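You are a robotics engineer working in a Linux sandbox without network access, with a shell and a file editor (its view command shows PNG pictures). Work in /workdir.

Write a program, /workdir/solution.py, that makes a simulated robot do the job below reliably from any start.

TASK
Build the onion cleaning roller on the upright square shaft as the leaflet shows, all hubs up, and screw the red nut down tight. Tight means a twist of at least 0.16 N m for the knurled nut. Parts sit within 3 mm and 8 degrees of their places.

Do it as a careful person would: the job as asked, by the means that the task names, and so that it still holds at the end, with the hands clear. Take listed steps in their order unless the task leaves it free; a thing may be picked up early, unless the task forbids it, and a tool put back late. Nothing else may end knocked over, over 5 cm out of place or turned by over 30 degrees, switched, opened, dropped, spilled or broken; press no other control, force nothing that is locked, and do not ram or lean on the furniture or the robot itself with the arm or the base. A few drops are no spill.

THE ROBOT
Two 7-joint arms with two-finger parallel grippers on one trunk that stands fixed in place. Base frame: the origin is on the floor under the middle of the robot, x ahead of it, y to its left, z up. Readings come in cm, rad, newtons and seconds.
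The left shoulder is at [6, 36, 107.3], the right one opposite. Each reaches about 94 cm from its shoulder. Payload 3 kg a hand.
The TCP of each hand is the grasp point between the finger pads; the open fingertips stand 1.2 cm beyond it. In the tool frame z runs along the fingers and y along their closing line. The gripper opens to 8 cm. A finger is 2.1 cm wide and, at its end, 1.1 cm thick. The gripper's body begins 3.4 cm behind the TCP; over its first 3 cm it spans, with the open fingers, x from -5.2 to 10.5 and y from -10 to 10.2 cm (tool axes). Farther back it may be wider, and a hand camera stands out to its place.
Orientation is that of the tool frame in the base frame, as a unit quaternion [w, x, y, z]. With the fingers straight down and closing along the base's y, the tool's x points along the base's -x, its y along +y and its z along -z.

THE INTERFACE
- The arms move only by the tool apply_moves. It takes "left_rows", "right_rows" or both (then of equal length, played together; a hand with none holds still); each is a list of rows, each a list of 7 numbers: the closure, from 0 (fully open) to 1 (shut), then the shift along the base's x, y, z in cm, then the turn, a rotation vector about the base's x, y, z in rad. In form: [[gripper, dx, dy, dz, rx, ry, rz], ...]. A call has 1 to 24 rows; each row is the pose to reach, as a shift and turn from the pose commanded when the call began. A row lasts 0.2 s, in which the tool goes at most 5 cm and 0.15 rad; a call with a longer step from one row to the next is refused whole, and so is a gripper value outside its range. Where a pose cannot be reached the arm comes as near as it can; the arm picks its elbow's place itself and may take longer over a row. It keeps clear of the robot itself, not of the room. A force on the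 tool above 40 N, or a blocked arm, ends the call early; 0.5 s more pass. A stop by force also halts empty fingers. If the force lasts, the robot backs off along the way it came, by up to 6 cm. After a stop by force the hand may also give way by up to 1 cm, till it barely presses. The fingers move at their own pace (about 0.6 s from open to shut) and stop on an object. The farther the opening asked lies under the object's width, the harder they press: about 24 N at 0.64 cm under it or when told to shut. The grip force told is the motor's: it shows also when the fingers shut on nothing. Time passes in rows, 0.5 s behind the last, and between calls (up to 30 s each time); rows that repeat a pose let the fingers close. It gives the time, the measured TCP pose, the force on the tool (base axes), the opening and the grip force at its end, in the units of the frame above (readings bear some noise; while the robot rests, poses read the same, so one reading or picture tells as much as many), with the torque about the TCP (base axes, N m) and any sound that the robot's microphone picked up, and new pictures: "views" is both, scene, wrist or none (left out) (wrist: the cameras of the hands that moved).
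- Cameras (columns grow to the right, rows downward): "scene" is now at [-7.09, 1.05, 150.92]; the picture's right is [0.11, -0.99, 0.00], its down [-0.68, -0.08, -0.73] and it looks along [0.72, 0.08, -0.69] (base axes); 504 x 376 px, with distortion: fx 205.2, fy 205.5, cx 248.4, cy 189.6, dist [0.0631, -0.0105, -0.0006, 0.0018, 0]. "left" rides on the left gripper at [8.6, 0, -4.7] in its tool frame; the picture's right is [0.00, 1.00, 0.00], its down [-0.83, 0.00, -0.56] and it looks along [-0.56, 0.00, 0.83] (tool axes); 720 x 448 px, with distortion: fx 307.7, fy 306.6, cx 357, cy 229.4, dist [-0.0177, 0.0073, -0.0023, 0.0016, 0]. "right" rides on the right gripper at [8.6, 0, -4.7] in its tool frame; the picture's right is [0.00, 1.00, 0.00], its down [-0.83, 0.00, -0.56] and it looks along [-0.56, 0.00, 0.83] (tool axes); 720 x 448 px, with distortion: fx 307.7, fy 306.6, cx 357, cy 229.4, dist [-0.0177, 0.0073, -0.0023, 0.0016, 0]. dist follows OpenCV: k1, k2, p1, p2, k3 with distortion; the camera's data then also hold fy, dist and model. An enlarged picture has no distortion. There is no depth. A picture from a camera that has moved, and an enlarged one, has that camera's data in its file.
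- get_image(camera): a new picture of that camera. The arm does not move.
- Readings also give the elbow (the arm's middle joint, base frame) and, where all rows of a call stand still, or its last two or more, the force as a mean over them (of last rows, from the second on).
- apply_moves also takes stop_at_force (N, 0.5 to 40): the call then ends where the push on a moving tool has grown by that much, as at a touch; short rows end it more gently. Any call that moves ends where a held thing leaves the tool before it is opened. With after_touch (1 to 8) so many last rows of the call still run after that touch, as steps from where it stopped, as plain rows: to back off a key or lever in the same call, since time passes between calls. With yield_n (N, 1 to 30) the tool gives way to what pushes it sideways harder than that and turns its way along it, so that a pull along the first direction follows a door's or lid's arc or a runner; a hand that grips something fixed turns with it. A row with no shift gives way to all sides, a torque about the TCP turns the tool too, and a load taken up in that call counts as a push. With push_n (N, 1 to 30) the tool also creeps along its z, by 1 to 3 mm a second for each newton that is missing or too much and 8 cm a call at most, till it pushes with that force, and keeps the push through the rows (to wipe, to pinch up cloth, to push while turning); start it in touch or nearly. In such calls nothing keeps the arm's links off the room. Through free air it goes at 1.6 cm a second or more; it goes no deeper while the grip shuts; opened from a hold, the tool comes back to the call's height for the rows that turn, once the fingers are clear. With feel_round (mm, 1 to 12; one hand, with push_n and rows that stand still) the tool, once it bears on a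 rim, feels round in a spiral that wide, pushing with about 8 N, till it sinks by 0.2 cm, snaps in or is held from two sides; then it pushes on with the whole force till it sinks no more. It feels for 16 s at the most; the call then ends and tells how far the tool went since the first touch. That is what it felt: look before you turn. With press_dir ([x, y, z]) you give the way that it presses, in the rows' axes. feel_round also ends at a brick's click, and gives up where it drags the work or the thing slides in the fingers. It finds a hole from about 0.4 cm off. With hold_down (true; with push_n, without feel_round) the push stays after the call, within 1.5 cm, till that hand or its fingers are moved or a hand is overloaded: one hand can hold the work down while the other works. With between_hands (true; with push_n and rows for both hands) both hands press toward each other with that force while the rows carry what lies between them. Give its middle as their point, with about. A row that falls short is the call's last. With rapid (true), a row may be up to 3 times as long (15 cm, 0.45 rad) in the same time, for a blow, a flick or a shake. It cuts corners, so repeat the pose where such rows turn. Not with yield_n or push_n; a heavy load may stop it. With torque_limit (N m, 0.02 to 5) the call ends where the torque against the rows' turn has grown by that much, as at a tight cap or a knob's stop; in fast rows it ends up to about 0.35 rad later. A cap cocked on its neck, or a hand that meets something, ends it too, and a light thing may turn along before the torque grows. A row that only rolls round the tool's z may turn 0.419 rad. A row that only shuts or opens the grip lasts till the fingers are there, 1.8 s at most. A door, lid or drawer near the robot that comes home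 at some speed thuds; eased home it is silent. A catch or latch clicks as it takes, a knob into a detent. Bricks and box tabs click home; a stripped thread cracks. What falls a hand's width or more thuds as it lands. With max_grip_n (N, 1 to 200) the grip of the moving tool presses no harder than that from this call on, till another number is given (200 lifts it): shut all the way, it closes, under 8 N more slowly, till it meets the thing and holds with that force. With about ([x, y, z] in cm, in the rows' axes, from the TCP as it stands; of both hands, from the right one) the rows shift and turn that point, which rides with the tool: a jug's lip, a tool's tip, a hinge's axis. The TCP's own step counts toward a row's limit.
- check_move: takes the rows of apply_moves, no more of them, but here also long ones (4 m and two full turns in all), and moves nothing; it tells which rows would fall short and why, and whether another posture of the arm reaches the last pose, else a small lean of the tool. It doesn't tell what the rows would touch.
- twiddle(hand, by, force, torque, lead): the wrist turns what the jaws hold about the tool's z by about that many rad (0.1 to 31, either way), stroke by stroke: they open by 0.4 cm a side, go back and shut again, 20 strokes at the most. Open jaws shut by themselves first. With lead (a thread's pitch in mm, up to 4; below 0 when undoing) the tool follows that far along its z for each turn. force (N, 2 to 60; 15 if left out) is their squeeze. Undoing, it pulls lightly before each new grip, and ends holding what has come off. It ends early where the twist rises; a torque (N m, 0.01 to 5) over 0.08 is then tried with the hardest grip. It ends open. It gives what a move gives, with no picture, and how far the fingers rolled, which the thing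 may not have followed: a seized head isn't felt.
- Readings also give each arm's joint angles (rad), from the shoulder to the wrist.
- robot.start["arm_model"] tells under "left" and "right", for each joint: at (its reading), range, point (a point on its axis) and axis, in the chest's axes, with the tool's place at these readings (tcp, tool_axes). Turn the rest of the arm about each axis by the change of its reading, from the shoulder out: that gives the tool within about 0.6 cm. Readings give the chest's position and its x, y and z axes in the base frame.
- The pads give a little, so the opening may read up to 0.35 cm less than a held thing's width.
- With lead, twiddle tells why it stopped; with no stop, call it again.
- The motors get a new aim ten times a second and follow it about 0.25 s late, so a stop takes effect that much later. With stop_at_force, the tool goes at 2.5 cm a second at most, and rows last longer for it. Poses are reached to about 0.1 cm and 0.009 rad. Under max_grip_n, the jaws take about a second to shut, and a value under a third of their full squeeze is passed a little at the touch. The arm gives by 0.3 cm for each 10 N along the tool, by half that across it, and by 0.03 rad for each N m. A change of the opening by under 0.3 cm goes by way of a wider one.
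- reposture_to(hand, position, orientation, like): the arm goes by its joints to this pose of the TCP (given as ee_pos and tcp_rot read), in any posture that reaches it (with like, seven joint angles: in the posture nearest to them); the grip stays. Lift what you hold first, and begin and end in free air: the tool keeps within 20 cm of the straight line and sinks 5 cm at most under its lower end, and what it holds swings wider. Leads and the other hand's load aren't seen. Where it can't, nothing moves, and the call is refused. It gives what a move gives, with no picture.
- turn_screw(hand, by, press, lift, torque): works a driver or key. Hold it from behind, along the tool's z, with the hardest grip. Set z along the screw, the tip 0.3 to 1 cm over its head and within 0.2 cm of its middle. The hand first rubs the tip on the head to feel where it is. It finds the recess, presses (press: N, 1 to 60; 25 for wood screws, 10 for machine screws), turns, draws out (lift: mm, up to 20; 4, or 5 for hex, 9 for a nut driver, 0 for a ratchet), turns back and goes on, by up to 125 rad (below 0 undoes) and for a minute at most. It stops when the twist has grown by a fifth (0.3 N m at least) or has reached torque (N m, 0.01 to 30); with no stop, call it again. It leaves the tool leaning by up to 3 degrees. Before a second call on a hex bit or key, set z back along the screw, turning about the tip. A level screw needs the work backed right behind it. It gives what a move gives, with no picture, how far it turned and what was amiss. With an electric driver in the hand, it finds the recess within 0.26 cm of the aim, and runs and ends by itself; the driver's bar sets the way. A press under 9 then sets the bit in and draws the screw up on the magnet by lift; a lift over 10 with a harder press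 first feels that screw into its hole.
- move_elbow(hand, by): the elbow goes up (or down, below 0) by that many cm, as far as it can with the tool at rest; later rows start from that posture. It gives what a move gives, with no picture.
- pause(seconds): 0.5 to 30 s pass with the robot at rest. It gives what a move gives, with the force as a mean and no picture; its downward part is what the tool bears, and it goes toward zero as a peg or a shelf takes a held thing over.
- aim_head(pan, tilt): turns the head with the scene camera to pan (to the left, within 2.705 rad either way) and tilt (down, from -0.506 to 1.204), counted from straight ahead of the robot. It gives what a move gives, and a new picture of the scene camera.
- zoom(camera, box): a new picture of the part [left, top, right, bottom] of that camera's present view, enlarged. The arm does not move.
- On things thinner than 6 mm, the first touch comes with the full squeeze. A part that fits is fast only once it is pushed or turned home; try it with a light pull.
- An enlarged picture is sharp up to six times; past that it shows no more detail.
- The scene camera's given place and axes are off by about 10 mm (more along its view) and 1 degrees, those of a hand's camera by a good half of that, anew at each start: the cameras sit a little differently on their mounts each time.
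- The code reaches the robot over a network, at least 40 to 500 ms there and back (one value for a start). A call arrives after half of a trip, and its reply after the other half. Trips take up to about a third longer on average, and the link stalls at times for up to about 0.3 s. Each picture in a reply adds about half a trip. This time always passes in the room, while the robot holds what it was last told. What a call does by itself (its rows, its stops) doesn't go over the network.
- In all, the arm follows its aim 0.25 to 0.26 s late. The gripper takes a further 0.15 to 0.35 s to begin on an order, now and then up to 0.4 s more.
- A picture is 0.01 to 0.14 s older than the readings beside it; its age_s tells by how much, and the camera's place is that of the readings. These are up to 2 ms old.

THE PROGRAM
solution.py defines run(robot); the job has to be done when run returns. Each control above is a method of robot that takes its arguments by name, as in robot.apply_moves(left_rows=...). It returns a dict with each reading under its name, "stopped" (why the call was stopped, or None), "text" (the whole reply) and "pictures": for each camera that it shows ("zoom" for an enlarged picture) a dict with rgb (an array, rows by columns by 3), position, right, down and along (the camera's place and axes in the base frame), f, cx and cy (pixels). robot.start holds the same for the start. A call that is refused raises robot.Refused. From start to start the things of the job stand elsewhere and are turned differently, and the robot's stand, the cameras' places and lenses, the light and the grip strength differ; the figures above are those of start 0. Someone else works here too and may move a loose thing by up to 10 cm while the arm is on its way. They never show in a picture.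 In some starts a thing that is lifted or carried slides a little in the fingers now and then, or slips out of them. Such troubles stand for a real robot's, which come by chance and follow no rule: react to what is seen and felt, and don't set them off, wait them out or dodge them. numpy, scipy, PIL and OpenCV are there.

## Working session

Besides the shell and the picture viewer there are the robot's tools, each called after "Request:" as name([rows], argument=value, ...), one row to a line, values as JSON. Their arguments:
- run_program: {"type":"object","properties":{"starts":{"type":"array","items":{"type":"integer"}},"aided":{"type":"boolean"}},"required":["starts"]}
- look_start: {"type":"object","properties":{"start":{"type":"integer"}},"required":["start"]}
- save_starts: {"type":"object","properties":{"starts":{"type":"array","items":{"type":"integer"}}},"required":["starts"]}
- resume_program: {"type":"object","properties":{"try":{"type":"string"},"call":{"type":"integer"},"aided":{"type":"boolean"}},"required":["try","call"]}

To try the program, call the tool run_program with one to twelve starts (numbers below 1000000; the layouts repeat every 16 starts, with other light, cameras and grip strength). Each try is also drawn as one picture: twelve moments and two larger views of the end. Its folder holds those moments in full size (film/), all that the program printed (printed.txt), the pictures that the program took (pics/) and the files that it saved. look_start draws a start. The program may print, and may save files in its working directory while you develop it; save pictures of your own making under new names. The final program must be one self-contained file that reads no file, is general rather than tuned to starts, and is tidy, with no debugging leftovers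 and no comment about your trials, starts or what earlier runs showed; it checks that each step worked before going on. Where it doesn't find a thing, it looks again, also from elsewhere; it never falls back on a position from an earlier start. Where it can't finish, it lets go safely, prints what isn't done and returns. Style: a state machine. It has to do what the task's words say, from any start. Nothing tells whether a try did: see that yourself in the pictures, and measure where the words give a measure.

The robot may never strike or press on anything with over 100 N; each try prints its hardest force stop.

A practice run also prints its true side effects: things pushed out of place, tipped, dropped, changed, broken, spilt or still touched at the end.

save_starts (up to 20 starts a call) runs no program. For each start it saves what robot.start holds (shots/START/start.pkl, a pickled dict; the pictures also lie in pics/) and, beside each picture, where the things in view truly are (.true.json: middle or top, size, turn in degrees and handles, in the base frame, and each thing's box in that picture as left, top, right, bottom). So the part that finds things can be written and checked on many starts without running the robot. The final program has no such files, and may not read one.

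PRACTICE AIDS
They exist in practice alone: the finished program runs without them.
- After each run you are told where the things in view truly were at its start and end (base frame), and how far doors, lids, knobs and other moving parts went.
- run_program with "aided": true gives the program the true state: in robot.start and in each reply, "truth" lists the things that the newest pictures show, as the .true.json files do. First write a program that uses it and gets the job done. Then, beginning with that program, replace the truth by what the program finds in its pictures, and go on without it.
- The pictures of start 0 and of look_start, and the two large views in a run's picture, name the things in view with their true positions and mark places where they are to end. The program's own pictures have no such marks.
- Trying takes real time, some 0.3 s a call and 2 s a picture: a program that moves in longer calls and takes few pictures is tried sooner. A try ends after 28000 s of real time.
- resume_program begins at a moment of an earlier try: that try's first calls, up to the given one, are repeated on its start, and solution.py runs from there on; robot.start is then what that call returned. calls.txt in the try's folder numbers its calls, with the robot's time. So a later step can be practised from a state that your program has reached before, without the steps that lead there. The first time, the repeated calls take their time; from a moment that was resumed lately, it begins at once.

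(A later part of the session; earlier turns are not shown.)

View /workdir/v/a.png

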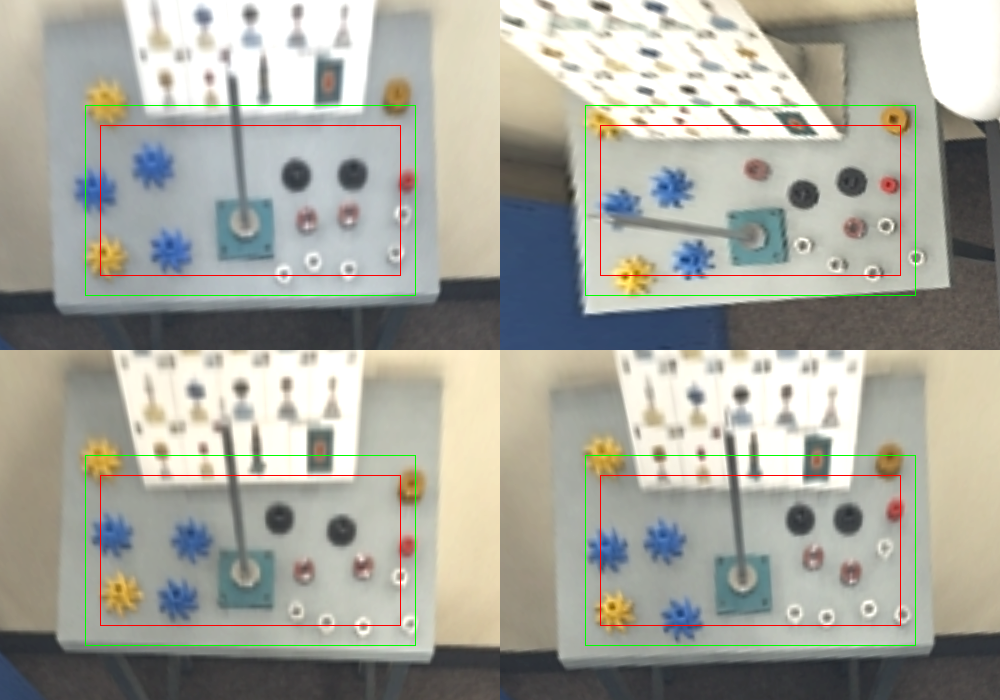

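```bash
cd /workdir; ls; wc -l src/*; cat build.sh; cat src/60_job.py
```

```text
build.sh
dev
mont.py
pics
runs
shots
solution.py
src
start0
v
  307 src/10_base.py
  215 src/20_parts.py
  178 src/30_arm.py
  149 src/40_plan.py
  104 src/50_hand.py
  554 src/60_job.py
 1507 total
#!/bin/sh
# build.sh [final]
cd /workdir
python3 - "$1" <<'P'
import sys, glob
s='\n\n'.join(open(f).read().rstrip('\n')+'\n' for f in sorted(glob.glob('src/*.py')))
if sys.argv[1]!='final': s+=open('dev/debug.py').read()
if sys.argv[1] not in ('final',''): s+=open(sys.argv[1]).read()
open('solution.py','w').write(s); compile(s,'solution.py','exec'); print(len(s.splitlines()),'lines')
P
# ----------------------------------------------------------------------------- the job

class State(Enum):
    FIND_SHAFT = auto()
    SURVEY = auto()
    APPROACH = auto()
    DRAG = auto()
    GRIP = auto()
    CARRY = auto()
    SET_DOWN = auto()
    THREAD = auto()
    SET_NUT = auto()
    TIGHTEN = auto()
    CHECK = auto()
    DONE = auto()


# How often a state may be entered during one step of the leaflet; eight times if not listed.
TRIES = {State.FIND_SHAFT: 5, State.APPROACH: 36, State.DRAG: 18, State.CARRY: 24}


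class Stuck(Exception):
    """The job cannot go on."""


class Job:
    """The state machine; each state is the method of its name and returns the next state."""

    def __init__(self, robot):
        self.robot = robot
        self.hands = [Hand(robot, name) for name in HANDS]
        self.hand = None            # the working hand
        self.room = None
        self.views = []             # the pictures in which the shaft is sought
        self.step = 0
        self.tries = Counter()
        self.part = None            # the part that is being fetched
        self.to_drag = []           # the drags that may bring it within reach
        self.contact = None         # the pose that grips it
        self.taken_from = None      # the part and the pose at which it left the table
        self.held = None            # its place and axes in the tool frame, while it is held
        self.over_shaft = None      # the pose that holds it over the shaft
        self.fitted = False         # whether it was felt to go on the shaft
        self.unseen = False         # whether it was then not seen there
        self.nut_height = None

    def run(self, state=State.FIND_SHAFT):
        while state is not State.DONE:
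            self.tries[state] += 1
            if self.tries[state] > TRIES.get(state, 8):
                raise Stuck(f"{state.name.lower()} did not succeed")
            state = getattr(self, state.name.lower())()

    def give_up(self):
        """Puts down what is held and takes the hand away."""
        if self.held is not None:
            self.set_down()
        if self.hand is not None:
            self.rest(self.hand)

    @property
    def kind(self):
        return STEPS[self.step]

    @property
    def seat(self):
        """The height at which this step's part belongs."""
        return SEAT + sum(kind.height for kind in STEPS[:self.step])

    @property
    def opening(self):
        return 2 * (self.kind.grip_radius + FINGER_GAP)

    # ------------------------------------------------------------------ moving about

    def other(self, hand):
        return self.hands[1 - HANDS.index(hand.name)]

    def by_distance(self, point):
        return sorted(self.hands, key=lambda hand: np.linalg.norm(hand.arm.shoulder - point))

    def rest_pose(self, hand):
        return np.r_[hand.arm.shoulder[:2] + [38, 0], self.room.table + TRAVEL + 12, 0, 0, 0]

    def rest(self, hand):
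        """Takes a hand out of the way; on the way there, its elbow is brought in."""
        if self.is_resting(hand):
            return
        pose = self.rest_pose(hand)
        pose[3] = min(hand.yaws(0.1), key=lambda yaw: abs(wrap(yaw)))
        hand.follow([aloft(hand.pose, self.room.table + TRAVEL), pose + np.r_[11, 0, 0, 0, 0, 0]])
        if abs(hand.joints[2]) > 0.2:
            hand.unwind()
        hand.follow([pose])

    def is_resting(self, hand):
        return np.linalg.norm((hand.pose - self.rest_pose(hand))[:3]) < 2

    def rehearse(self, hand, costs, board_gap=1.2):
        idle = self.rest_pose(self.other(hand))[:3] + 10 * UP
        return Rehearsal(hand, self.room, idle, costs, board_gap)

    def reach(self, poses, costs):
        """Takes the empty hand to the best of these poses; tells whether it got there."""
        way = self.rehearse(self.hand, costs).travel(poses, finger_balls(OPENING)).best()
        return way is not None and self.hand.follow(way)

    def use(self, hand):
        """Makes this the working hand, with the other at rest and its camera calibrated."""
        if hand is not self.hand:
            self.rest(self.other(hand))
            self.hand = hand
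        if hand.shaft is None:
            self.calibrate_camera()
        self.room.foot, self.room.yaw = hand.shaft

    # ------------------------------------------------------------------ looking

    def calibrate_camera(self):
        """Looks at the base plate's screws from the poses that tell most about the camera's mount."""
        hand, room, sightings = self.hand, self.room, []
        random, count = np.random.default_rng(0), 600
        middle, known = room.on_shaft(SCREW_TOP), np.eye(9)
        hand.aim_fingers(OPENING)
        for _ in range(16):
            bold = min(len(sightings) + 2, 4) / 4
            poses = viewpoints(middle, random.choice(hand.yaws(0.1), count),
                               random.uniform(-0.55, 0.55, (count, 3)) * [bold, bold, 0],
                               random.uniform((-0.6, -0.45, 1), (0.6, 0.1, 1), (count, 3)),
                               random.uniform(30, 46, count))
            eyes = poses[:, :3] + tool_axes(poses) @ CAMERA_PLACE - middle
            poses = poses[(poses[:, 2] > room.table + TRAVEL + 4 * (len(sightings) < 3))
                          & (np.hypot(eyes[:, 0], eyes[:, 1]) < 0.6 * bold * eyes[:, 2])]
            screws = middle + CORNERS * SCREW_HALF
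            doubt = np.trace(np.linalg.inv(known + information(poses, screws)), axis1=1, axis2=2)
            if not self.reach(poses, 8 * np.log(doubt)):
                continue
            view = hand.look_close(middle, 20 if len(sightings) < 3 else 18)
            found = find_screws(view, middle)
            if len(found) < 3:
                continue
            sightings.append((view, found))
            known = known + information(hand.measured[None], screws)[0]
            hand.mount, middle, yaw, misfit = calibrate(sightings, middle)
            if len(sightings) >= 6 and misfit < 0.5:
                hand.shaft = middle - UP * SCREW_TOP, yaw
                return
        raise Stuck(f"the {hand.name} camera could not measure the shaft's base plate")

    def look_down_at(self, point, height):
        """A picture of the table round a point, from as straight above as the arm allows."""
        hand = self.hand
        hand.aim_fingers(OPENING)
        yaws, leans, aims = combinations(hand.yaws(0.3), (0.0, 0.3, 0.6), (-0.35, 0.0))
        poses = viewpoints(point, yaws, turn_z(yaws)[:, :, 1] * leans[:, None],
                           np.c_[0 * aims, aims, 1 + 0 * aims], height)
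        self.reach(poses, 4 * np.abs(leans - aims - 0.6) - aims)
        return hand.look()

    def inspect(self, part, view):
        """The part as measured in a near picture, or None where it has gone."""
        room, hand = self.room, self.hand
        seen = find_parts(view, room, part.place, 9, hand.opening)
        room.parts = distinct(seen, [other for other in room.parts if other is not part])
        for found in seen:
            if found.kind is part.kind and np.linalg.norm(found.place - part.place) < 1.8:
                found.place, found.axes, _ = fit_part(
                    view, part.kind, found.place, np.eye(3), (0.9, 0.9, 0, 0, 0, np.pi / 4),
                    hidden=view.fingers(hand.opening))
                return found
        return None

    def measure_held(self):
        """Measures where the part sits in the fingers; it may have slid down or swung."""
        hand, kind, (place, axes) = self.hand, self.kind, self.held
        view = hand.look_close(hand.measured[:3] + tool_axes(hand.measured) @ (place + axes[:, 2]), 8)
        tcp, tool = view.tool()
        pose = tcp + tool @ place - 0.25 * UP, tool @ axes
        for spread in ((0.6, 0.1, 0.7, 0.01, 0.2, 0.3), (0.9, 0.1, 0.9, 0.01, 0.6, 0.5)):
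            place, axes, score = fit_part(view, kind, *pose, spread, tool, view.fingers(hand.opening))
            if score > 0.35:
                break
        self.held = (place - tcp) @ tool, tool.T @ axes

    def find_on_shaft(self):
        """The part as it is seen in its seat or on top of the shaft, or None."""
        hand, room, kind = self.hand, self.room, self.kind
        view = hand.look_close(room.on_shaft(self.seat + kind.height), 12)
        hidden = view.fingers(hand.opening)
        place, axes, _ = fit_part(view, kind, room.on_shaft(self.seat + 0.2), turn_z(room.yaw),
                                  (0.06, 0.06, 0.9, 0, 0, 0.03), hidden=hidden)
        seated = colour_share(view, room, kind, place) > (0.35 if self.fitted else 0.6)
        if seated and (self.fitted or self.seat > SQUARE_TOP - 2):
            return Part(kind, place, axes=axes)
        view = hand.look_close(room.on_shaft(STUD_TOP), 12)
        hidden = view.fingers(hand.opening)
        top, turned, score = fit_part(view, kind, room.on_shaft(SQUARE_TOP + 0.2), np.eye(3),
                                      (0.5, 0.5, 1.0, 0.15, 0.15, np.pi / 4), hidden=hidden)
        if score > 0.4 and colour_share(view, room, kind, top) > 0.6:
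            return Part(kind, top, axes=turned)
        return Part(kind, place, axes=axes) if seated else None

    # ------------------------------------------------------------------ choosing ways

    def choose(self, parts):
        """The first of these parts that a hand can grip, as (part, hand, way), or None."""
        for part in parts:
            for hand in self.by_distance(part.place):
                way = self.plan_grip(hand, part)
                if way is not None:
                    return part, hand, way
        return None

    def plan_grip(self, hand, part, on_shaft=False):
        """A way to a grip on the part from which the hand can go on to thread it, or None."""
        yaws, leans = combinations(hand.yaws(0.15), LEANS)
        poses, fingers = grip_poses(part.kind, part.place, yaws, leans), finger_balls(self.opening)
        rehearsal = self.rehearse(hand, 3 * leans).travel(backed_off(poses, HOVER), fingers)
        rehearsal.go(poses, fingers, part, on_shaft)
        for way, joints in islice(rehearsal.ranked(), 10):
            if on_shaft or self.can_thread(hand, joints, way[-1], part):
                return way
        return None

    def can_thread(self, hand, joints, contact, part):
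        """Whether the hand, having gripped the part at contact, can take it to the shaft."""
        tool, axes = tool_axes(contact), np.eye(3) if part.axes is None else part.axes
        held = (part.place - contact[:3]) @ tool, tool.T @ axes
        lifted = hand.imagined(backed_off(contact, HOVER / 2), joints)
        square = part.kind.square and part.axes is not None
        return self.plan_placing(lifted, held, square=square, part=part) is not None

    def ease(self, part, places):
        """How good these places are for a part: near an arm, and clear of what hems it in."""
        room = self.room
        reach = np.min([np.linalg.norm(places - hand.arm.shoulder, axis=1) for hand in self.hands], 0)
        ease = (np.minimum((room.board[:3] - places) @ room.back, 12)
                + np.minimum(np.linalg.norm(places - room.foot, axis=1), 20) - np.maximum(reach - 84, 0))
        if part.kind is not self.kind:      # it only lies in the way
            ease += np.minimum(np.linalg.norm(places - self.part.place, axis=1), 24)
        return ease

    def plan_drag(self, hand, part, board_gap):
        """A way to draw a part to an easier place; at best to where it can be gripped."""
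        room, fingers, ways = self.room, finger_balls(OPENING), []
        yaws, leans, sides = combinations(hand.yaws(0.1), (0.2, 0.3, 0.4, 0.5, 0.6, 0.7), (-1, 1))
        angles, distances = combinations(np.arange(18) * np.pi / 9, (8, 5))
        shifts = turn_z(angles) @ room.back * distances[:, None]
        gains = self.ease(part, part.place + shifts) - self.ease(part, part.place[None])
        for shift in shifts[np.argsort(-gains)[:np.sum(gains > 1)]]:
            if not room.is_free(part.place + np.outer((0.3, 0.65, 1), shift), part):
                continue
            poses = np.concatenate([touch_poses(point, yaws, leans, sides)
                                    for point in drag_points(part, shift)])
            ends = poses + np.r_[shift, 0, 0, 0]
            rehearsal = self.rehearse(hand, poses[:, 5], board_gap)
            rehearsal.travel(raised(ends, 1.5), fingers, part)
            for pose in (raised(poses, 1.5), poses, ends):
                rehearsal.go(pose, fingers, part)
            if rehearsal.best() is None:
                continue
            ways.append(rehearsal.best())
            part.place = part.place + shift
            helps = part.kind is not self.kind or self.choose([part]) is not None
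            part.place = part.place - shift
            if helps:
                return ways[-1]
        return ways[0] if ways else None

    def list_drags(self, part):
        """Lists the drags that may free a part, each as (part, hand, gap to keep from the leaflet).

        The part itself comes first, then its nearest neighbours, then a tighter way to the part.
        """
        def distance(other):
            return np.linalg.norm(other.place - part.place)

        hands = [hand for hand in self.by_distance(part.place)
                 if np.linalg.norm(hand.arm.shoulder - part.place) < 99]
        near = sorted((other for other in self.room.parts if 0 < distance(other) < 20), key=distance)
        self.part = part
        self.to_drag = ([(part, hand, 0.3) for hand in hands]
                        + [(other, self.by_distance(other.place)[0], 0.3) for other in near[:2]]
                        + [(part, hand, -0.6) for hand in hands])
        return State.DRAG if self.to_drag else State.SURVEY

    def plan_placing(self, hand, held, spot=None, square=False, part=None):
        """A way that holds the part upright over the shaft, or a spot on the table, and lowers it.

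        With square, its bore is lined up with the shaft; part is given while it lies on the table.
        """
        (place, axes), on_shaft = held, spot is None
        target = self.room.on_shaft(STUD_TOP + 2) if on_shaft else spot + 3 * UP
        now = tool_axes(hand.pose) @ axes
        first, count = (self.room.yaw, 4) if square else (np.arctan2(now[1, 0], now[0, 0]), 16)
        tools = turn_z(first + np.arange(count) * 2 * np.pi / count) @ axes.T
        poses = np.array([pose_of(target - tool @ place, tool) for tool in tools])
        poses[:, 3] = hand.pose[3] + wrap(poses[:, 3] - hand.pose[3])
        poses = np.concatenate([poses + [0, 0, 0, turns * 2 * np.pi, 0, 0] for turns in (-1, 0, 1)])
        poses = poses[np.abs(poses[:, 3] - hand.yaws(0.1).mean()) < 3.7]
        in_hand = np.r_[finger_balls(2 * self.kind.grip_radius), part_balls(self.kind, place, axes)]
        rehearsal = self.rehearse(hand, -2.0 * (apart(poses, hand.pose) < 3))
        rehearsal.travel(poses, in_hand, part)
        return rehearsal.go(raised(poses, -6.5 if on_shaft else -3), in_hand, None, on_shaft).best()

    # ------------------------------------------------------------------ holding

    def holds(self):
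        return abs(self.hand.opening - 2 * self.kind.grip_radius + 0.13) < 0.3

    def let_go(self):
        self.hand.set_fingers(self.opening)
        self.held = None

    def held_height(self):
        """The height of the held part's underside over the table."""
        pose = self.hand.measured
        return pose[2] + tool_axes(pose)[2] @ self.held[0] - self.room.table

    def lower_to(self, height, stride, force, give_way=False):
        """Lowers the held part, from where the hand was pushed to if it is to give way.

        Tells whether it got there untouched.
        """
        goal = raised(self.hand.pose, height - self.held_height())
        if give_way:
            goal[:2] = self.hand.measured[:2]
        return self.hand.follow([goal], stride, stop_at_force=force)

    # ------------------------------------------------------------------ the states

    def find_shaft(self):
        """Finds the base plate and the leaflet in the first pictures, or by looking round."""
        attempt = self.tries[State.FIND_SHAFT]
        if attempt == 1:
            pictures = list(self.robot.start["pictures"].values())
        else:
            pan = (0.0, 0.7, -0.7, 0.0)[attempt - 2]
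            pictures = [self.robot.aim_head(pan=pan, tilt=0.8)["pictures"]["scene"]]
            for hand in self.hands:
                hand.follow([np.r_[hand.arm.shoulder[:2] + [42, 0], hand.pose[2], pan, 0, 0.1 * attempt]])
                pictures.append(hand.look().picture)
        self.views = self.views[-3:] + [View(picture) for picture in pictures]
        plate = find_plate(self.views)
        board = None if plate is None else find_board(self.views, plate - UP * PLATE_TOP)
        if board is None:
            return State.FIND_SHAFT
        self.room = Room(plate - UP * PLATE_TOP, board)
        self.use(self.by_distance(plate)[0])
        return State.SURVEY

    def survey(self):
        """Lists the loose parts; each new survey looks from other places."""
        room, seen, views = self.room, [], []
        deep, wide = ((0, 21), (-10, 27), (10, 29))[(self.tries[State.SURVEY] - 1) % 3]
        spots = room.middle + deep * room.back + np.outer((-wide, 0, wide), np.cross(room.back, UP))
        for spot in sorted(spots, key=lambda spot: self.by_distance(spot)[0] is not self.hand):
            self.use(self.by_distance(spot)[0])
            views.append(self.look_down_at(spot, 42))
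            seen += find_parts(views[-1], room, spot, 27, self.hand.opening)
        room.parts = distinct(seen)
        room.board = find_board(views, room.foot, room.board)
        return State.APPROACH

    def approach(self):
        """Chooses a part and a way to it, goes over it and measures it."""
        if abs(self.hand.joints[2]) > 0.8:      # the elbow has swung far out
            self.rest(self.hand)
        parts = sorted((part for part in self.room.parts if part.kind is self.kind),
                       key=lambda part: np.linalg.norm(part.place - self.room.foot))
        if not parts:
            return State.SURVEY
        # The growing stack would shut the nearest part in, so the others wait till dragging fails.
        choice = self.choose(parts if self.tries[State.DRAG] > 3 else parts[:1])
        if choice is None:
            if self.is_resting(self.hand):
                return self.list_drags(parts[0])
            self.rest(self.hand)    # more may be in reach from there
            return State.APPROACH
        part, hand, way = choice
        calibrated = hand.shaft is not None
        self.use(hand)
        hand.aim_fingers(self.opening)
        if not (calibrated and hand.follow(way[:3])):
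            return State.APPROACH
        self.part = self.inspect(part, hand.look())
        if self.part is None or np.linalg.norm(self.part.place - part.place) > 0.8:
            return State.APPROACH
        self.contact = way[3] + np.r_[self.part.place - part.place, 0, 0, 0]
        return State.GRIP if self.can_thread(hand, hand.joints, self.contact, self.part) else State.APPROACH

    def drag(self):
        """Presses a fingertip on a part that is out of reach or in the way, and draws it along."""
        part, hand, board_gap = self.to_drag.pop(0)
        self.use(hand)
        part = self.inspect(part, self.look_down_at(part.place, 34))
        if part is None:
            return State.APPROACH
        way = self.plan_drag(hand, part, board_gap)
        if way is None:
            return State.DRAG if self.to_drag else State.SURVEY
        near, above, touch, end = way[2:]
        if (hand.follow(way[:2]) and hand.follow([near], 0.5, stop_at_force=6)
                and hand.follow([above], 0.5, stop_at_force=6)):
            hand.follow([raised(touch, 0.3)], stride=0.2, stop_at_force=4)
            rows = [hand.pose] * 8 + leg(hand.pose, hand.pose + end - touch, 0.55, 1)
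            hand.play(rows, push_n=4, press_dir=[0, 0, -1])     # presses first, then draws
            hand.reset()
            part.place = part.place + (hand.pose - touch)[:3] * [0.5, 0.5, 0]
        hand.follow([aloft(near, hand.pose[2]), way[1]], stride=2.0)
        self.inspect(part, self.look_down_at(part.place, 34))
        return State.APPROACH

    def grip(self):
        hand, part = self.hand, self.part
        down = (hand.follow([backed_off(self.contact, 2.4)])
                and hand.follow([self.contact], stride=0.4, stop_at_force=6))
        if not (down and hand.set_fingers(0) and self.holds()):
            self.let_go()
            hand.follow([backed_off(self.contact, HOVER)])
            return State.APPROACH if part in self.room.parts else State.CHECK
        tool = tool_axes(hand.measured)
        self.held = (part.place - hand.measured[:3]) @ tool * [1, 0, 1], tool.T @ part.axes
        if part in self.room.parts:
            self.room.parts.remove(part)
            self.taken_from = part, self.contact
        hand.follow([backed_off(self.contact, HOVER / 2)])
        return State.CARRY

    def carry(self):
        """Takes the part over the shaft and lines it up, as it is seen to sit in the fingers."""
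        hand = self.hand
        if not self.holds():
            self.let_go()
            return State.CHECK
        way = self.plan_placing(hand, self.held, square=self.kind.square)
        if way is None:
            return State.SET_DOWN
        if hand.follow(way[:-1]) and self.holds():
            self.measure_held()
            way = self.plan_placing(hand, self.held, square=self.kind.square)
            if way is not None and apart(way[-2], hand.pose) < 0.9:
                self.over_shaft = way[-2]
                return State.SET_NUT if self.kind is NUT else State.THREAD
        return State.CARRY

    def set_down(self):
        """Puts the part back where it was taken from, to be gripped anew."""
        hand, height, (part, contact) = self.hand, self.room.table + TRAVEL, self.taken_from
        way = (self.plan_placing(hand, self.held, part.place)
               or [aloft(hand.pose, height), aloft(contact, height), raised(contact, 3), contact])
        hand.follow(way[:2])
        hand.follow([way[2]], stride=0.5, stop_at_force=8)
        hand.follow([way[3]], stride=0.3, stop_at_force=4)
        self.let_go()
        hand.follow([raised(hand.pose, 3), way[1]])
        part.axes = None
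        self.room.parts.append(part)
        return self.list_drags(part) if contact[5] > 0.2 else State.APPROACH

    def thread(self):
        """Lowers the part on the shaft as far as the hand's palm allows, and lets it slide home."""
        hand, (place, axes) = self.hand, self.held
        palm = (PALM + place[2] - 0.6) / -axes[2, 2]
        release = max(self.seat + 0.1, STUD_TOP - palm, SQUARE_TOP - self.kind.height - 1.2)
        deep_enough = max(release + 0.3, SQUARE_TOP - 0.9)
        if hand.follow([raised(self.over_shaft, -1.0)]) and self.lower_to(SQUARE_TOP + 0.8, 0.5, 6):
            for touches in range(4):    # at each touch the shaft's taper draws the hand to the middle
                if (self.lower_to(release, 0.25, 8, touches > 0) or self.held_height() < deep_enough
                        or not self.holds()):
                    break
        if self.holds() and self.held_height() > deep_enough:
            hand.follow([self.over_shaft], stride=1.0)
            return State.CARRY
        self.fitted = self.holds()
        self.let_go()
        return State.CHECK

    def set_nut(self):
        """Sets the nut on the stud and feels that the stud is in its bore."""
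        hand, on_stud = self.hand, STUD_TOP - 0.45
        if hand.follow([raised(self.over_shaft, -1.0)]):
            self.lower_to(self.seat, 0.12, 3)
        if self.holds() and on_stud < self.held_height() < STUD_TOP + 0.5:
            hand.play([hand.pose] * 5, push_n=6, press_dir=[0, 0, -1], feel_round=4)
            hand.reset()
        if not self.holds():
            return State.CARRY
        if self.held_height() > on_stud:
            hand.follow([self.over_shaft], stride=1.0)
            return State.CARRY
        self.nut_height, self.held = self.held_height(), None
        return State.TIGHTEN

    def tighten(self):
        """Turns the nut down, stroke by stroke, till the twist rises to what is asked."""
        hand, room = self.hand, self.room
        upright = np.r_[room.on_shaft(self.nut_height + 1.65), hand.pose[3], 0, 0]
        askew = np.abs((upright - hand.pose) * [1, 1, 0.3, 5, 5, 5]).max() > 0.2
        if askew or hand.opening > self.opening - 0.5:
            self.let_go()
            hand.follow([aloft(hand.pose, upright[2] + 2), raised(upright, 2)])
            hand.follow([upright], stride=0.4, stop_at_force=6)
        for _ in range(6):
            reply = self.robot.twiddle(hand=hand.name, by=31, lead=THREAD_PITCH_MM, torque=TWIST)
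            hand.read(reply)
            hand.reset()
            if reply["stopped"]:
                break
        self.fitted = "torque asked for" in (reply["stopped"] or "")
        self.let_go()
        return State.CHECK

    def check(self):
        """Looks whether the part lies in its seat; only then does the next step begin."""
        hand, room, kind = self.hand, self.room, self.kind
        height = room.table + TRAVEL + 1
        hand.follow([aloft(hand.pose, height)])
        if apart(hand.pose, np.r_[room.foot[:2], height, hand.pose[3], 0, 0]) > 3 or self.unseen:
            yaws = hand.yaws(0.3)
            self.reach(np.array([np.r_[room.foot[:2], height, yaw, 0, 0] for yaw in yaws]),
                       3 * np.abs(np.abs(yaws - hand.pose[3]) - 1.2 * self.unseen))
        part = self.find_on_shaft()
        self.unseen = part is None and self.fitted
        if part is None:
            return State.CHECK if self.fitted else State.SURVEY
        above = part.place[2] - room.table - self.seat
        if kind is NUT and not (self.fitted and above < 0.4):
            self.nut_height = self.seat + above
            return State.TIGHTEN
        if above > 0.7:
            way = self.plan_grip(hand, part, on_shaft=True)
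            hand.aim_fingers(self.opening)
            if way is None or not hand.follow(way[:3]):
                return State.CHECK
            self.part, self.contact, self.fitted = part, way[3], False
            return State.GRIP
        self.step, self.fitted = self.step + 1, False
        self.tries.clear()
        room.stack, room.stack_radius = self.seat, max(room.stack_radius, kind.radius)
        if self.step < len(STEPS):
            return State.APPROACH
        self.rest(hand)
        return State.DONE


def run(robot):
    job = Job(robot)
    try:
        job.run()
    except (Stuck, robot.Refused) as reason:
        print(f"Not done: {reason}. Still to fit: {', '.join(kind.name for kind in STEPS[job.step:])}.")
        with suppress(robot.Refused):
            job.give_up()
```

```bash
cd /workdir; cat src/40_plan.py
```

```text
# ----------------------------------------------------------------------------- planning

TRAVEL = STUD_TOP + 5.5     # the TCP's height over the table when it crosses the shaft
HOVER = 7.0                 # how far the hand stands off a part while it looks at it
FINGER_GAP = 0.7            # between each open finger and the part
LEANS = (0.0, 0.15, 0.3, 0.45, 0.6, 0.75)


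def leg(start, end, stride, swing):
    """Evenly spaced poses from start, left out, to end, with steps of at most stride and swing."""
    change = end - start
    yaw, roll, lean = np.moveaxis(np.abs(change[..., 3:]), -1, 0)
    steps = max(np.linalg.norm(change[..., :3], axis=-1).max() / stride,
                np.hypot(yaw + lean, roll).max() / swing, 1)
    return [start + change * share for share in np.linspace(0, 1, int(np.ceil(steps)) + 1)[1:]]


def backed_off(poses, by):
    """Poses drawn back along the tool's own axis."""
    shift = tool_axes(poses)[..., 2] * by
    return poses - np.concatenate([shift, 0 * shift], -1)


def aloft(poses, height):
    """Poses lifted straight up to a height, where they lie under it."""
    lifted = np.array(poses, float)
    lifted[..., 2] = np.maximum(lifted[..., 2], height)
    return lifted


def grip_poses(kind, place, yaws, leans):
    """Poses that hold a part by the fingertips, with their lowest corners just over its shoulder."""
    poses = np.c_[np.zeros((len(yaws), 3)), yaws, 0 * yaws, leans]
    across = -0.9 * leans
    height = kind.shoulder + 0.2 + (FINGER_HALF - np.abs(across)) * np.abs(np.sin(leans))
    tip = np.c_[across, 0 * across, FINGERTIP + 0 * across]
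    poses[:, :3] = place + np.outer(height, UP) - np.einsum("nij,nj->ni", tool_axes(poses), tip)
    return poses


def drag_points(part, direction):
    """Where a fingertip may draw a part along: in its bore, or on a star's foremost arm."""
    points = [UP * (part.kind.height - 0.4)]
    if part.kind in (BLUE, YELLOW):
        arms = turn_z(np.arange(8) * np.pi / 4) @ [2.85, -2.0, part.kind.shoulder - 0.2] @ part.axes.T
        points.append(arms[np.argmax(arms @ direction)])
    return part.place + points


def touch_poses(point, yaws, leans, sides):
    """Poses that set the edge of one open finger on a point."""
    poses = np.c_[np.zeros((len(yaws), 3)), yaws, 0 * yaws, leans]
    tip = np.c_[0.15 - FINGER_HALF + 0 * sides, sides * (OPENING / 2 + 0.55), FINGERTIP + 0 * sides]
    poses[:, :3] = point - np.einsum("nij,nj->ni", tool_axes(poses), tip)
    return poses


def viewpoints(points, yaws, tilts, aims, heights):
    """Poses whose camera, at heights over the points, sees them along aims in its own frame."""
    tools = turn(tilts) @ turn_z(yaws) @ DOWN
    rays = np.einsum("nij,nj->ni", tools @ CAMERA_AXES, aims)
    places = points + rays * (heights / np.minimum(rays[:, 2], -0.1))[:, None] - tools @ CAMERA_PLACE
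    poses = np.c_[places, Rotation.from_matrix(tools @ DOWN).as_euler("ZXY")]
    poses[:, 3] = yaws + wrap(poses[:, 3] - yaws)
    return poses


def information(poses, points):
    """What seeing the points from each pose tells of the camera's mount and of their own place."""
    tools = tool_axes(poses)
    axes = tools @ CAMERA_AXES
    local = (points - (poses[:, :3] + tools @ CAMERA_PLACE)[:, None]) @ axes
    square = np.sum(local ** 2, -1)[..., None, None]
    across = (np.eye(3) - local[..., None] * local[..., None, :] / square) / np.sqrt(square)
    slopes = np.concatenate([across, np.cross(across, local[..., None, :]) / 10,
                             across @ np.swapaxes(axes, 1, 2)[:, None]], -1)
    return np.einsum("npij,npik->njk", slopes, slopes) / 3e-4 ** 2


def combinations(*choices):
    return tuple(grid.ravel() for grid in np.meshgrid(*choices))


class Rehearsal:
    """Plays many ways of one arm in thought, and drops those that are tight or out of reach."""

    def __init__(self, hand, room, idle, costs, board_gap):
        self.arm, self.room, self.idle, self.board_gap = hand.arm, room, idle, board_gap
        self.costs = np.array(costs, float)
        self.alive = np.arange(len(self.costs))
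        self.joints = np.tile(hand.joints, (len(self.costs), 1))
        self.ways = [np.tile(hand.pose, (len(self.costs), 1))]
        self.least = np.full(len(self.costs), 1.5)
        self.floors = None

    def clearance(self, joints, in_hand, part, on_shaft):
        """The room to spare round each of the arm's balls; part is the one that it may touch."""
        centres, radii = self.arm.balls(joints, in_hand)
        room, bulk = self.room, np.arange(len(radii)) >= len(in_hand)
        height = centres[..., 2] - room.table
        spare = np.where(bulk, height - 1.0, np.inf)
        spare = np.minimum(spare, room.board_distance(centres) - self.board_gap)
        spare = np.minimum(spare, np.linalg.norm(centres - self.idle, axis=-1) - 17)
        if not on_shaft:
            spare = np.minimum(spare, room.fixture_distance(centres) - 1.2)
        low = height - radii < 4
        spare[low] = np.minimum(spare[low], room.clutter_distance(centres[low], part) - 0.25)
        return spare - radii

    def margins(self, joints, poses, *what):
        return np.c_[self.clearance(joints, *what), 6 * self.arm.slack(joints, poses)]

    def go(self, poses, in_hand, part=None, on_shaft=False):
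        """Adds a straight leg to each way; no way may get tighter than the arm stands now."""
        start, end = self.ways[-1], np.broadcast_to(poses, self.ways[-1].shape)
        self.ways.append(end)
        if not len(self.alive) or np.abs(end - start).max() < 1e-6:
            return self
        what = in_hand, part, on_shaft
        if self.floors is None:
            self.floors = np.minimum(self.margins(self.joints[:1], start[:1], *what) - 0.1, 0)
        for step in leg(start, end, 3.5, 0.25):
            before, target = self.joints[self.alive], step[self.alive]
            joints = self.arm.toward(self.arm.toward(before, target), target)
            margins = self.margins(joints, target, *what)
            self.joints[self.alive] = joints
            self.costs[self.alive] += 0.15 * np.linalg.norm(joints - before, axis=1)
            self.least[self.alive] = np.minimum(self.least[self.alive], margins.min(1))
            self.alive = self.alive[np.all(margins > self.floors, 1)]
            if not len(self.alive):
                break
        return self

    def travel(self, poses, in_hand, part=None):
        """Adds a way to poses: straight where they are near, else over the shaft's height."""
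        start, height = self.ways[-1], self.room.table + TRAVEL
        near = (apart(poses, start) < 5)[:, None]
        self.go(np.where(near, start, aloft(start, height)), in_hand, part)
        self.go(np.where(near, start, aloft(poses, height)), in_hand, part)
        return self.go(poses, in_hand, part)

    def ranked(self):
        """The ways that are left, the cheapest first, each as its waypoints and its last posture."""
        for index in self.alive[np.argsort((self.costs - self.least)[self.alive])]:
            yield [poses[index] for poses in self.ways[1:]], self.joints[index]

    def best(self):
        """The waypoints of the cheapest way, or None."""
        return next((way for way, _ in self.ranked()), None)
```

```bash
cd /workdir; cat src/10_base.py
```

```text
"""Builds the onion cleaning roller on its shaft and screws the knurled nut down.

The hand cameras are calibrated on the four screws of the shaft's base plate. Each part is
then found, gripped from above, measured in the fingers, threaded on the shaft and let go to
slide home. Lengths are in cm, angles in rad, all in the robot's base frame.
"""
from collections import Counter
from contextlib import suppress
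from copy import copy
from dataclasses import dataclass
from enum import Enum, auto
from itertools import islice

import cv2
import numpy as np
from scipy.optimize import least_squares
from scipy.spatial.transform import Rotation


# ----------------------------------------------------------------------------- the kit

@dataclass(frozen=True)
class Kind:
    """A kind of part; heights count from its underside."""
    name: str
    colour: str
    radius: float
    height: float
    grip_radius: float
    shoulder: float     # the fingertips stay above this height
    waist: float        # the height of the outline that is seen from above
    face: float         # the radius at which its top face shows its colour
    square: bool        # whether its bore is square


BEARING = Kind("ball bearing", "red", 2.1, 1.2, 2.1, 0.0, 1.2, 1.5, False)
FLANGE = Kind("end flange", "dark", 2.9, 1.3, 1.5, 0.33, 0.3, 1.3, True)
BLUE = Kind("blue star", "blue", 4.1, 1.8, 1.6, 0.8, 0.9, 1.3, True)
YELLOW = Kind("yellow star", "yellow", 4.1, 1.8, 1.6, 0.8, 0.9, 1.3, True)
SPACER = Kind("white spacer", "pale", 1.5, 1.1, 1.5, 0.0, 1.0, 1.3, False)
PULLEY = Kind("drive pulley", "yellow", 2.6, 1.6, 2.6, 0.0, 1.1, 1.9, True)
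NUT = Kind("knurled nut", "red", 1.6, 1.6, 1.6, 0.3, 1.1, 1.0, False)
KINDS = (BEARING, FLANGE, BLUE, YELLOW, SPACER, PULLEY, NUT)
STEPS = (BEARING, FLANGE, BLUE, SPACER, YELLOW, SPACER, BLUE, SPACER, YELLOW, SPACER, BLUE,
         FLANGE, BEARING, SPACER, PULLEY, NUT)

# The base plate and its shaft; heights count from the table.
PLATE_HALF, PLATE_TOP = 5.4, 1.0
SCREW_HALF, SCREW_TOP = 4.2, 1.25
SEAT, SQUARE_TOP, STUD_TOP = 2.4, 22.9, 24.9
THREAD_PITCH_MM, TWIST = 1.25, 0.26
CORNERS = np.array([[1, 1, 0], [-1, 1, 0], [-1, -1, 0], [1, -1, 0]], float)

# The leaflet's board, and its drawings as (across, up the board, +1 yellow or -1 blue).
BOARD_WIDTH, BOARD_LENGTH, BOARD_LEAN = 42.0, 30.4, np.radians(30)
DRAWINGS = ((-16.2, 4.5, 1), (14.0, 4.0, 1), (12.1, 4.0, -1), (15.9, 4.0, -1), (-16.3, 8.5, 1),
            (-8.1, 10.7, -1), (-8.1, 8.4, 1), (-0.2, 8.4, -1), (-16.2, 17.4, 1), (-16.2, 14.9, -1),
            (-8.2, 15.3, 1), (-0.1, 17.4, -1), (-0.1, 15.0, 1), (7.9, 15.3, -1), (15.9, 17.4, 1),
            (15.9, 14.9, -1), (7.9, 24.0, -1), (15.9, 21.7, -1))

# The gripper, in its tool frame.
FINGERTIP, FINGER_HALF, PALM, OPENING = 1.2, 1.05, 3.4, 8.0
CAMERA_PLACE = np.array([8.58, 0.0, -4.66])
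CAMERA_AXES = np.array([[0, 1, 0], [-0.8267, 0, -0.5626], [-0.5626, 0, 0.8267]]).T
DOWN = np.diag([-1.0, 1.0, -1.0])
UP = np.array([0.0, 0.0, 1.0])
HANDS = ("left", "right")
PLAIN_POSTURE = [0.0, -0.2, 0.0, 2.1, 0.0, 1.3, 0.0]


# ----------------------------------------------------------------------------- geometry

def turn(vector):
    """Rotation matrices of rotation vectors."""
    vector = np.asarray(vector, float)
    flat = Rotation.from_rotvec(vector.reshape(-1, 3)).as_matrix()
    return flat.reshape(vector.shape[:-1] + (3, 3))


def turn_z(angle):
    return turn(np.multiply.outer(angle, UP))


def rotation_vector(matrix):
    flat = Rotation.from_matrix(matrix.reshape(-1, 3, 3)).as_rotvec()
    return flat.reshape(matrix.shape[:-2] + (3,))


def wrap(angle, period=2 * np.pi):
    return (angle + period / 2) % period - period / 2


def tool_axes(pose):
    """Tool axes of poses (x, y, z, yaw, roll, lean); a positive lean raises the camera."""
    angles = np.asarray(pose, float)[..., 3:]
    flat = Rotation.from_euler("ZXY", angles.reshape(-1, 3)).as_matrix() @ DOWN
    return flat.reshape(angles.shape[:-1] + (3, 3))


def pose_of(position, axes):
    return np.r_[position, Rotation.from_matrix(axes @ DOWN).as_euler("ZXY")]


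def raised(pose, by):
    return pose + np.r_[0, 0, by, 0, 0, 0]


def apart(poses, others):
    """How far poses lie apart, with a turn counted as the arc that it sweeps at 8 cm."""
    return np.linalg.norm((poses - others) * [1, 1, 1, 8, 8, 8], axis=-1)


def level_grid(centre, half, step):
    """Points of a level square, rows along x and columns along y."""
    ticks = np.arange(-round(half / step), round(half / step) + 1) * step
    x, y = np.meshgrid(ticks, ticks, indexing="ij")
    return np.asarray(centre, float) + np.stack([x, y, 0 * x], -1)


def ramp(value, low, high):
    return np.clip((value - low) / (high - low), 0, 1).astype(np.float32)


def ring_mean(image, inner, outer, step):
    """The mean of a map over a ring round each of its points."""
    reach = int(outer / step) + 1
    radius = np.hypot(*np.mgrid[-reach:reach + 1, -reach:reach + 1]) * step
    kernel = ramp(radius, inner - step / 2, inner + step / 2) * ramp(radius, outer + step / 2,
                                                                     outer - step / 2)
    return cv2.filter2D(image, -1, kernel / kernel.sum(), borderType=cv2.BORDER_CONSTANT)


def peak(score):
    return np.unravel_index(np.argmax(score), score.shape)


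# ----------------------------------------------------------------------------- pictures

class View:
    """A picture with its camera; mount is the camera's shift and turn from its given place."""

    def __init__(self, picture, mount=np.zeros(6)):
        self.picture = picture
        self.log = np.log(np.asarray(picture["rgb"], np.float32) + 10)
        axes = np.array([picture["right"], picture["down"], picture["along"]], float).T
        self.given_axes = Rotation.from_matrix(axes).as_matrix()
        self.given_place = np.array(picture["position"], float)
        self.focal = np.array([picture["f"], picture.get("fy", picture["f"])], float)
        self.middle = np.array([picture["cx"], picture["cy"]], float)
        self.size = np.array(self.log.shape[1::-1])
        self.remount(mount)

    def remount(self, mount):
        self.place = self.given_place + self.given_axes @ mount[:3]
        self.axes = self.given_axes @ turn(mount[3:])

    def tool(self):
        """The TCP and the tool's axes of the hand that took the picture."""
        axes = Rotation.from_matrix(self.given_axes @ CAMERA_AXES.T).as_matrix()
        return self.given_place - axes @ CAMERA_PLACE, axes

    def fingers(self, opening):
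        """The pixels that the hand's own fingers cover."""
        tcp, axes = self.tool()
        mask = np.zeros(self.log.shape[:2], np.uint8)
        profile = ((-0.05, 1.3), (1.3, 1.3), (3.0, -3.0), (0.1, -3.0))
        for side in (-1, 1):
            corners = np.array([(x, side * (opening / 2 + y), z) for x in (-1.1, 1.1) for y, z in profile])
            pixels = self.project(tcp + corners @ axes.T).astype(np.int32)
            cv2.fillConvexPoly(mask, cv2.convexHull(pixels), 1)
        return mask > 0

    def project(self, points):
        local = (points - self.place) @ self.axes
        flat = np.clip(local[..., :2] / np.maximum(local[..., 2:], 1e-3), -1.7, 1.7)
        if self.picture.get("dist") is not None:
            k1, k2, p1, p2, k3 = self.picture["dist"]
            x, y = flat[..., 0], flat[..., 1]
            r = x * x + y * y
            gain = 1 + r * (k1 + r * (k2 + r * k3))
            flat = np.stack([x * gain + 2 * p1 * x * y + p2 * (r + 2 * x * x),
                             y * gain + p1 * (r + 2 * y * y) + 2 * p2 * x * y], -1)
        return flat * self.focal + self.middle

    def shows(self, points):
        pixel = self.project(points)
        return np.all((pixel >= 1) & (pixel <= self.size - 2), -1)

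    def sample(self, points, image=None):
        """The picture's log colours, or a map of the same size, at a 2-D array of points."""
        pixel = self.project(points).astype(np.float32)
        return cv2.remap(self.log if image is None else image, pixel, None, cv2.INTER_LINEAR)

    def tint(self, window):
        """Log colours against the median of their surroundings."""
        rgb = np.ascontiguousarray(self.picture["rgb"], np.uint8)
        return self.log - np.log(cv2.medianBlur(rgb, window | 1).astype(np.float32) + 10)


def tealness(tint):
    red, green, blue = np.moveaxis(tint, -1, 0)
    return ramp(green - red, 0.12, 0.24) * ramp(np.abs(blue - green - 0.05), 0.3, 0.18)


def yellowness(tint):
    return (tint[..., 0] + tint[..., 1]) / 2 - tint[..., 2]


def find_plate(views):
    """The rough middle of the teal base plate's top, or None."""
    step, best, found = 0.5, 0.6, None
    maps = [tealness(view.tint(view.size[0] // 5)) for view in views]
    for height in np.arange(56.0, 96.0, 2.0):
        grid = level_grid([55, 0, height], 75, step)
        score = 0
        for view, teal in zip(views, maps):
            flat = view.sample(grid, teal)
            score = score + np.maximum(ring_mean(flat, 3.2, 5.2, step) - ring_mean(flat, 8, 10, step)
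                                       - ring_mean(flat, 0, 2.3, step) / 2 - 0.3, 0)
        if score.max() > best:
            best, found = score.max(), grid[peak(score)]
    return found


def find_screws(view, middle):
    """Pixels of three or four of the base plate's screws, each with its direction from the middle."""
    step = 0.035
    grid = level_grid(middle, 9.5, step)
    flat, shown = view.sample(grid), view.shows(grid)
    radius = np.linalg.norm(grid - middle, axis=-1)
    zones = shown & (radius > 8), shown & (np.abs(radius - 4.1) < 0.9)
    if min(zone.sum() for zone in zones) < 2000:
        return []
    green, grey = cv2.GaussianBlur(flat[..., 1] - flat[..., 0], (0, 0), 2), flat.mean(-1)
    table, plate = (np.median(green[zone]) for zone in zones)
    teal = ramp((green - table) / max(plate - table, 0.05), 0.25, 0.45) * shown
    socket = ring_mean(grey, 0.3, 0.46, step) - ring_mean(grey, 0, 0.22, step)
    socket *= cv2.dilate(np.uint8(ring_mean(teal, 0.65, 0.95, step) > 0.75), np.ones((9, 9)))
    spots = []
    while socket.max() > 0.15 and len(spots) < 4:
        offset = np.linalg.norm(grid - grid[peak(socket)], axis=-1)
        weight = np.maximum(socket - 0.7 * socket.max(), 0) * (offset < 0.4)
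        spots.append(np.einsum("ij,ijk->k", weight, grid) / weight.sum())
        socket *= offset > 6
    if len(spots) < 3:
        return []
    diagonal = max(((one, other) for one in spots for other in spots),
                   key=lambda pair: np.linalg.norm(pair[0] - pair[1]))
    arms = spots - np.mean(diagonal, 0)
    if np.abs(np.linalg.norm(arms, axis=1) / (SCREW_HALF * np.sqrt(2)) - 1).max() > 0.18:
        return []
    return [(np.arctan2(arm[1], arm[0]), view.project(spot)) for arm, spot in zip(arms, spots)]


def calibrate(sightings, middle):
    """Fits a camera's mount to its (view, screws) of the plate.

    Returns the mount, the middle of the screws, the plate's yaw and the misfit in pixels.
    """
    yaw = wrap(sightings[0][1][0][0] - np.pi / 4, np.pi / 2)

    def misfit(guess):
        errors = []
        for view, screws in sightings:
            view.remount(guess[:6])
            index = [round((angle - yaw - np.pi / 4) / (np.pi / 2)) % 4 for angle, _ in screws]
            points = guess[6:9] + (CORNERS[index] * SCREW_HALF) @ turn_z(guess[9]).T
            error = view.project(points) - [pixel for _, pixel in screws]
            errors.extend((error - 0.8 * error.mean(0)).ravel())    # the arm's own error is common
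        return np.r_[errors, guess[:3] * 0.15, guess[3:6] * 5]

    first = least_squares(misfit, np.r_[np.zeros(6), middle, yaw])
    fit = least_squares(misfit, first.x, loss="cauchy", f_scale=0.4)
    return fit.x[:6], fit.x[6:9], fit.x[9], np.median(np.abs(fit.fun[:-6]))


def board_points(board, across, up):
    """Points on the leaflet's board; board is the middle of its foot and the yaw it leans to."""
    back = np.array([np.cos(board[3]), np.sin(board[3]), 0])
    slope = back * np.sin(BOARD_LEAN) + UP * np.cos(BOARD_LEAN)
    return board[:3] + np.multiply.outer(across, np.cross(back, UP)) + np.multiply.outer(up, slope)


def find_board(views, foot, near=None):
    """Where the leaflet stands, by the blue and yellow of its drawings; near is an earlier guess."""
    maps = [np.clip(cv2.GaussianBlur(yellowness(view.tint(41)), (0, 0), 1.5), -0.2, 0.2) / 0.2
            for view in views]
    if near is None:
        step, grid, yaws = 0.5, level_grid(foot, 70, 0.5), np.radians(np.arange(0, 360, 1.5))
    else:
        step, grid = 0.25, level_grid(np.r_[near[:2], foot[2]], 30, 0.25)
        yaws = near[3] + np.radians(np.arange(-6, 6.1, 0.75))
    layers = {}
    for _, up, _ in DRAWINGS:
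        points = grid + UP * up * np.cos(BOARD_LEAN)
        layers[up] = (sum(view.sample(points, tint) for view, tint in zip(views, maps))
                      / np.maximum(sum(view.shows(points) for view in views), 2)).astype(np.float32)
    best, found = 0.2 * len(DRAWINGS), near
    for yaw in yaws:
        score = 0
        for across, up, sign in DRAWINGS:
            shift = board_points(np.r_[0, 0, 0, yaw], across, up) / step
            warp = np.array([[1, 0, -shift[1]], [0, 1, -shift[0]]])
            score = score + sign * cv2.warpAffine(layers[up], warp, grid.shape[:2])
        if score.max() > best:
            best, found = score.max(), np.r_[grid[peak(score)], yaw]
    return found
```

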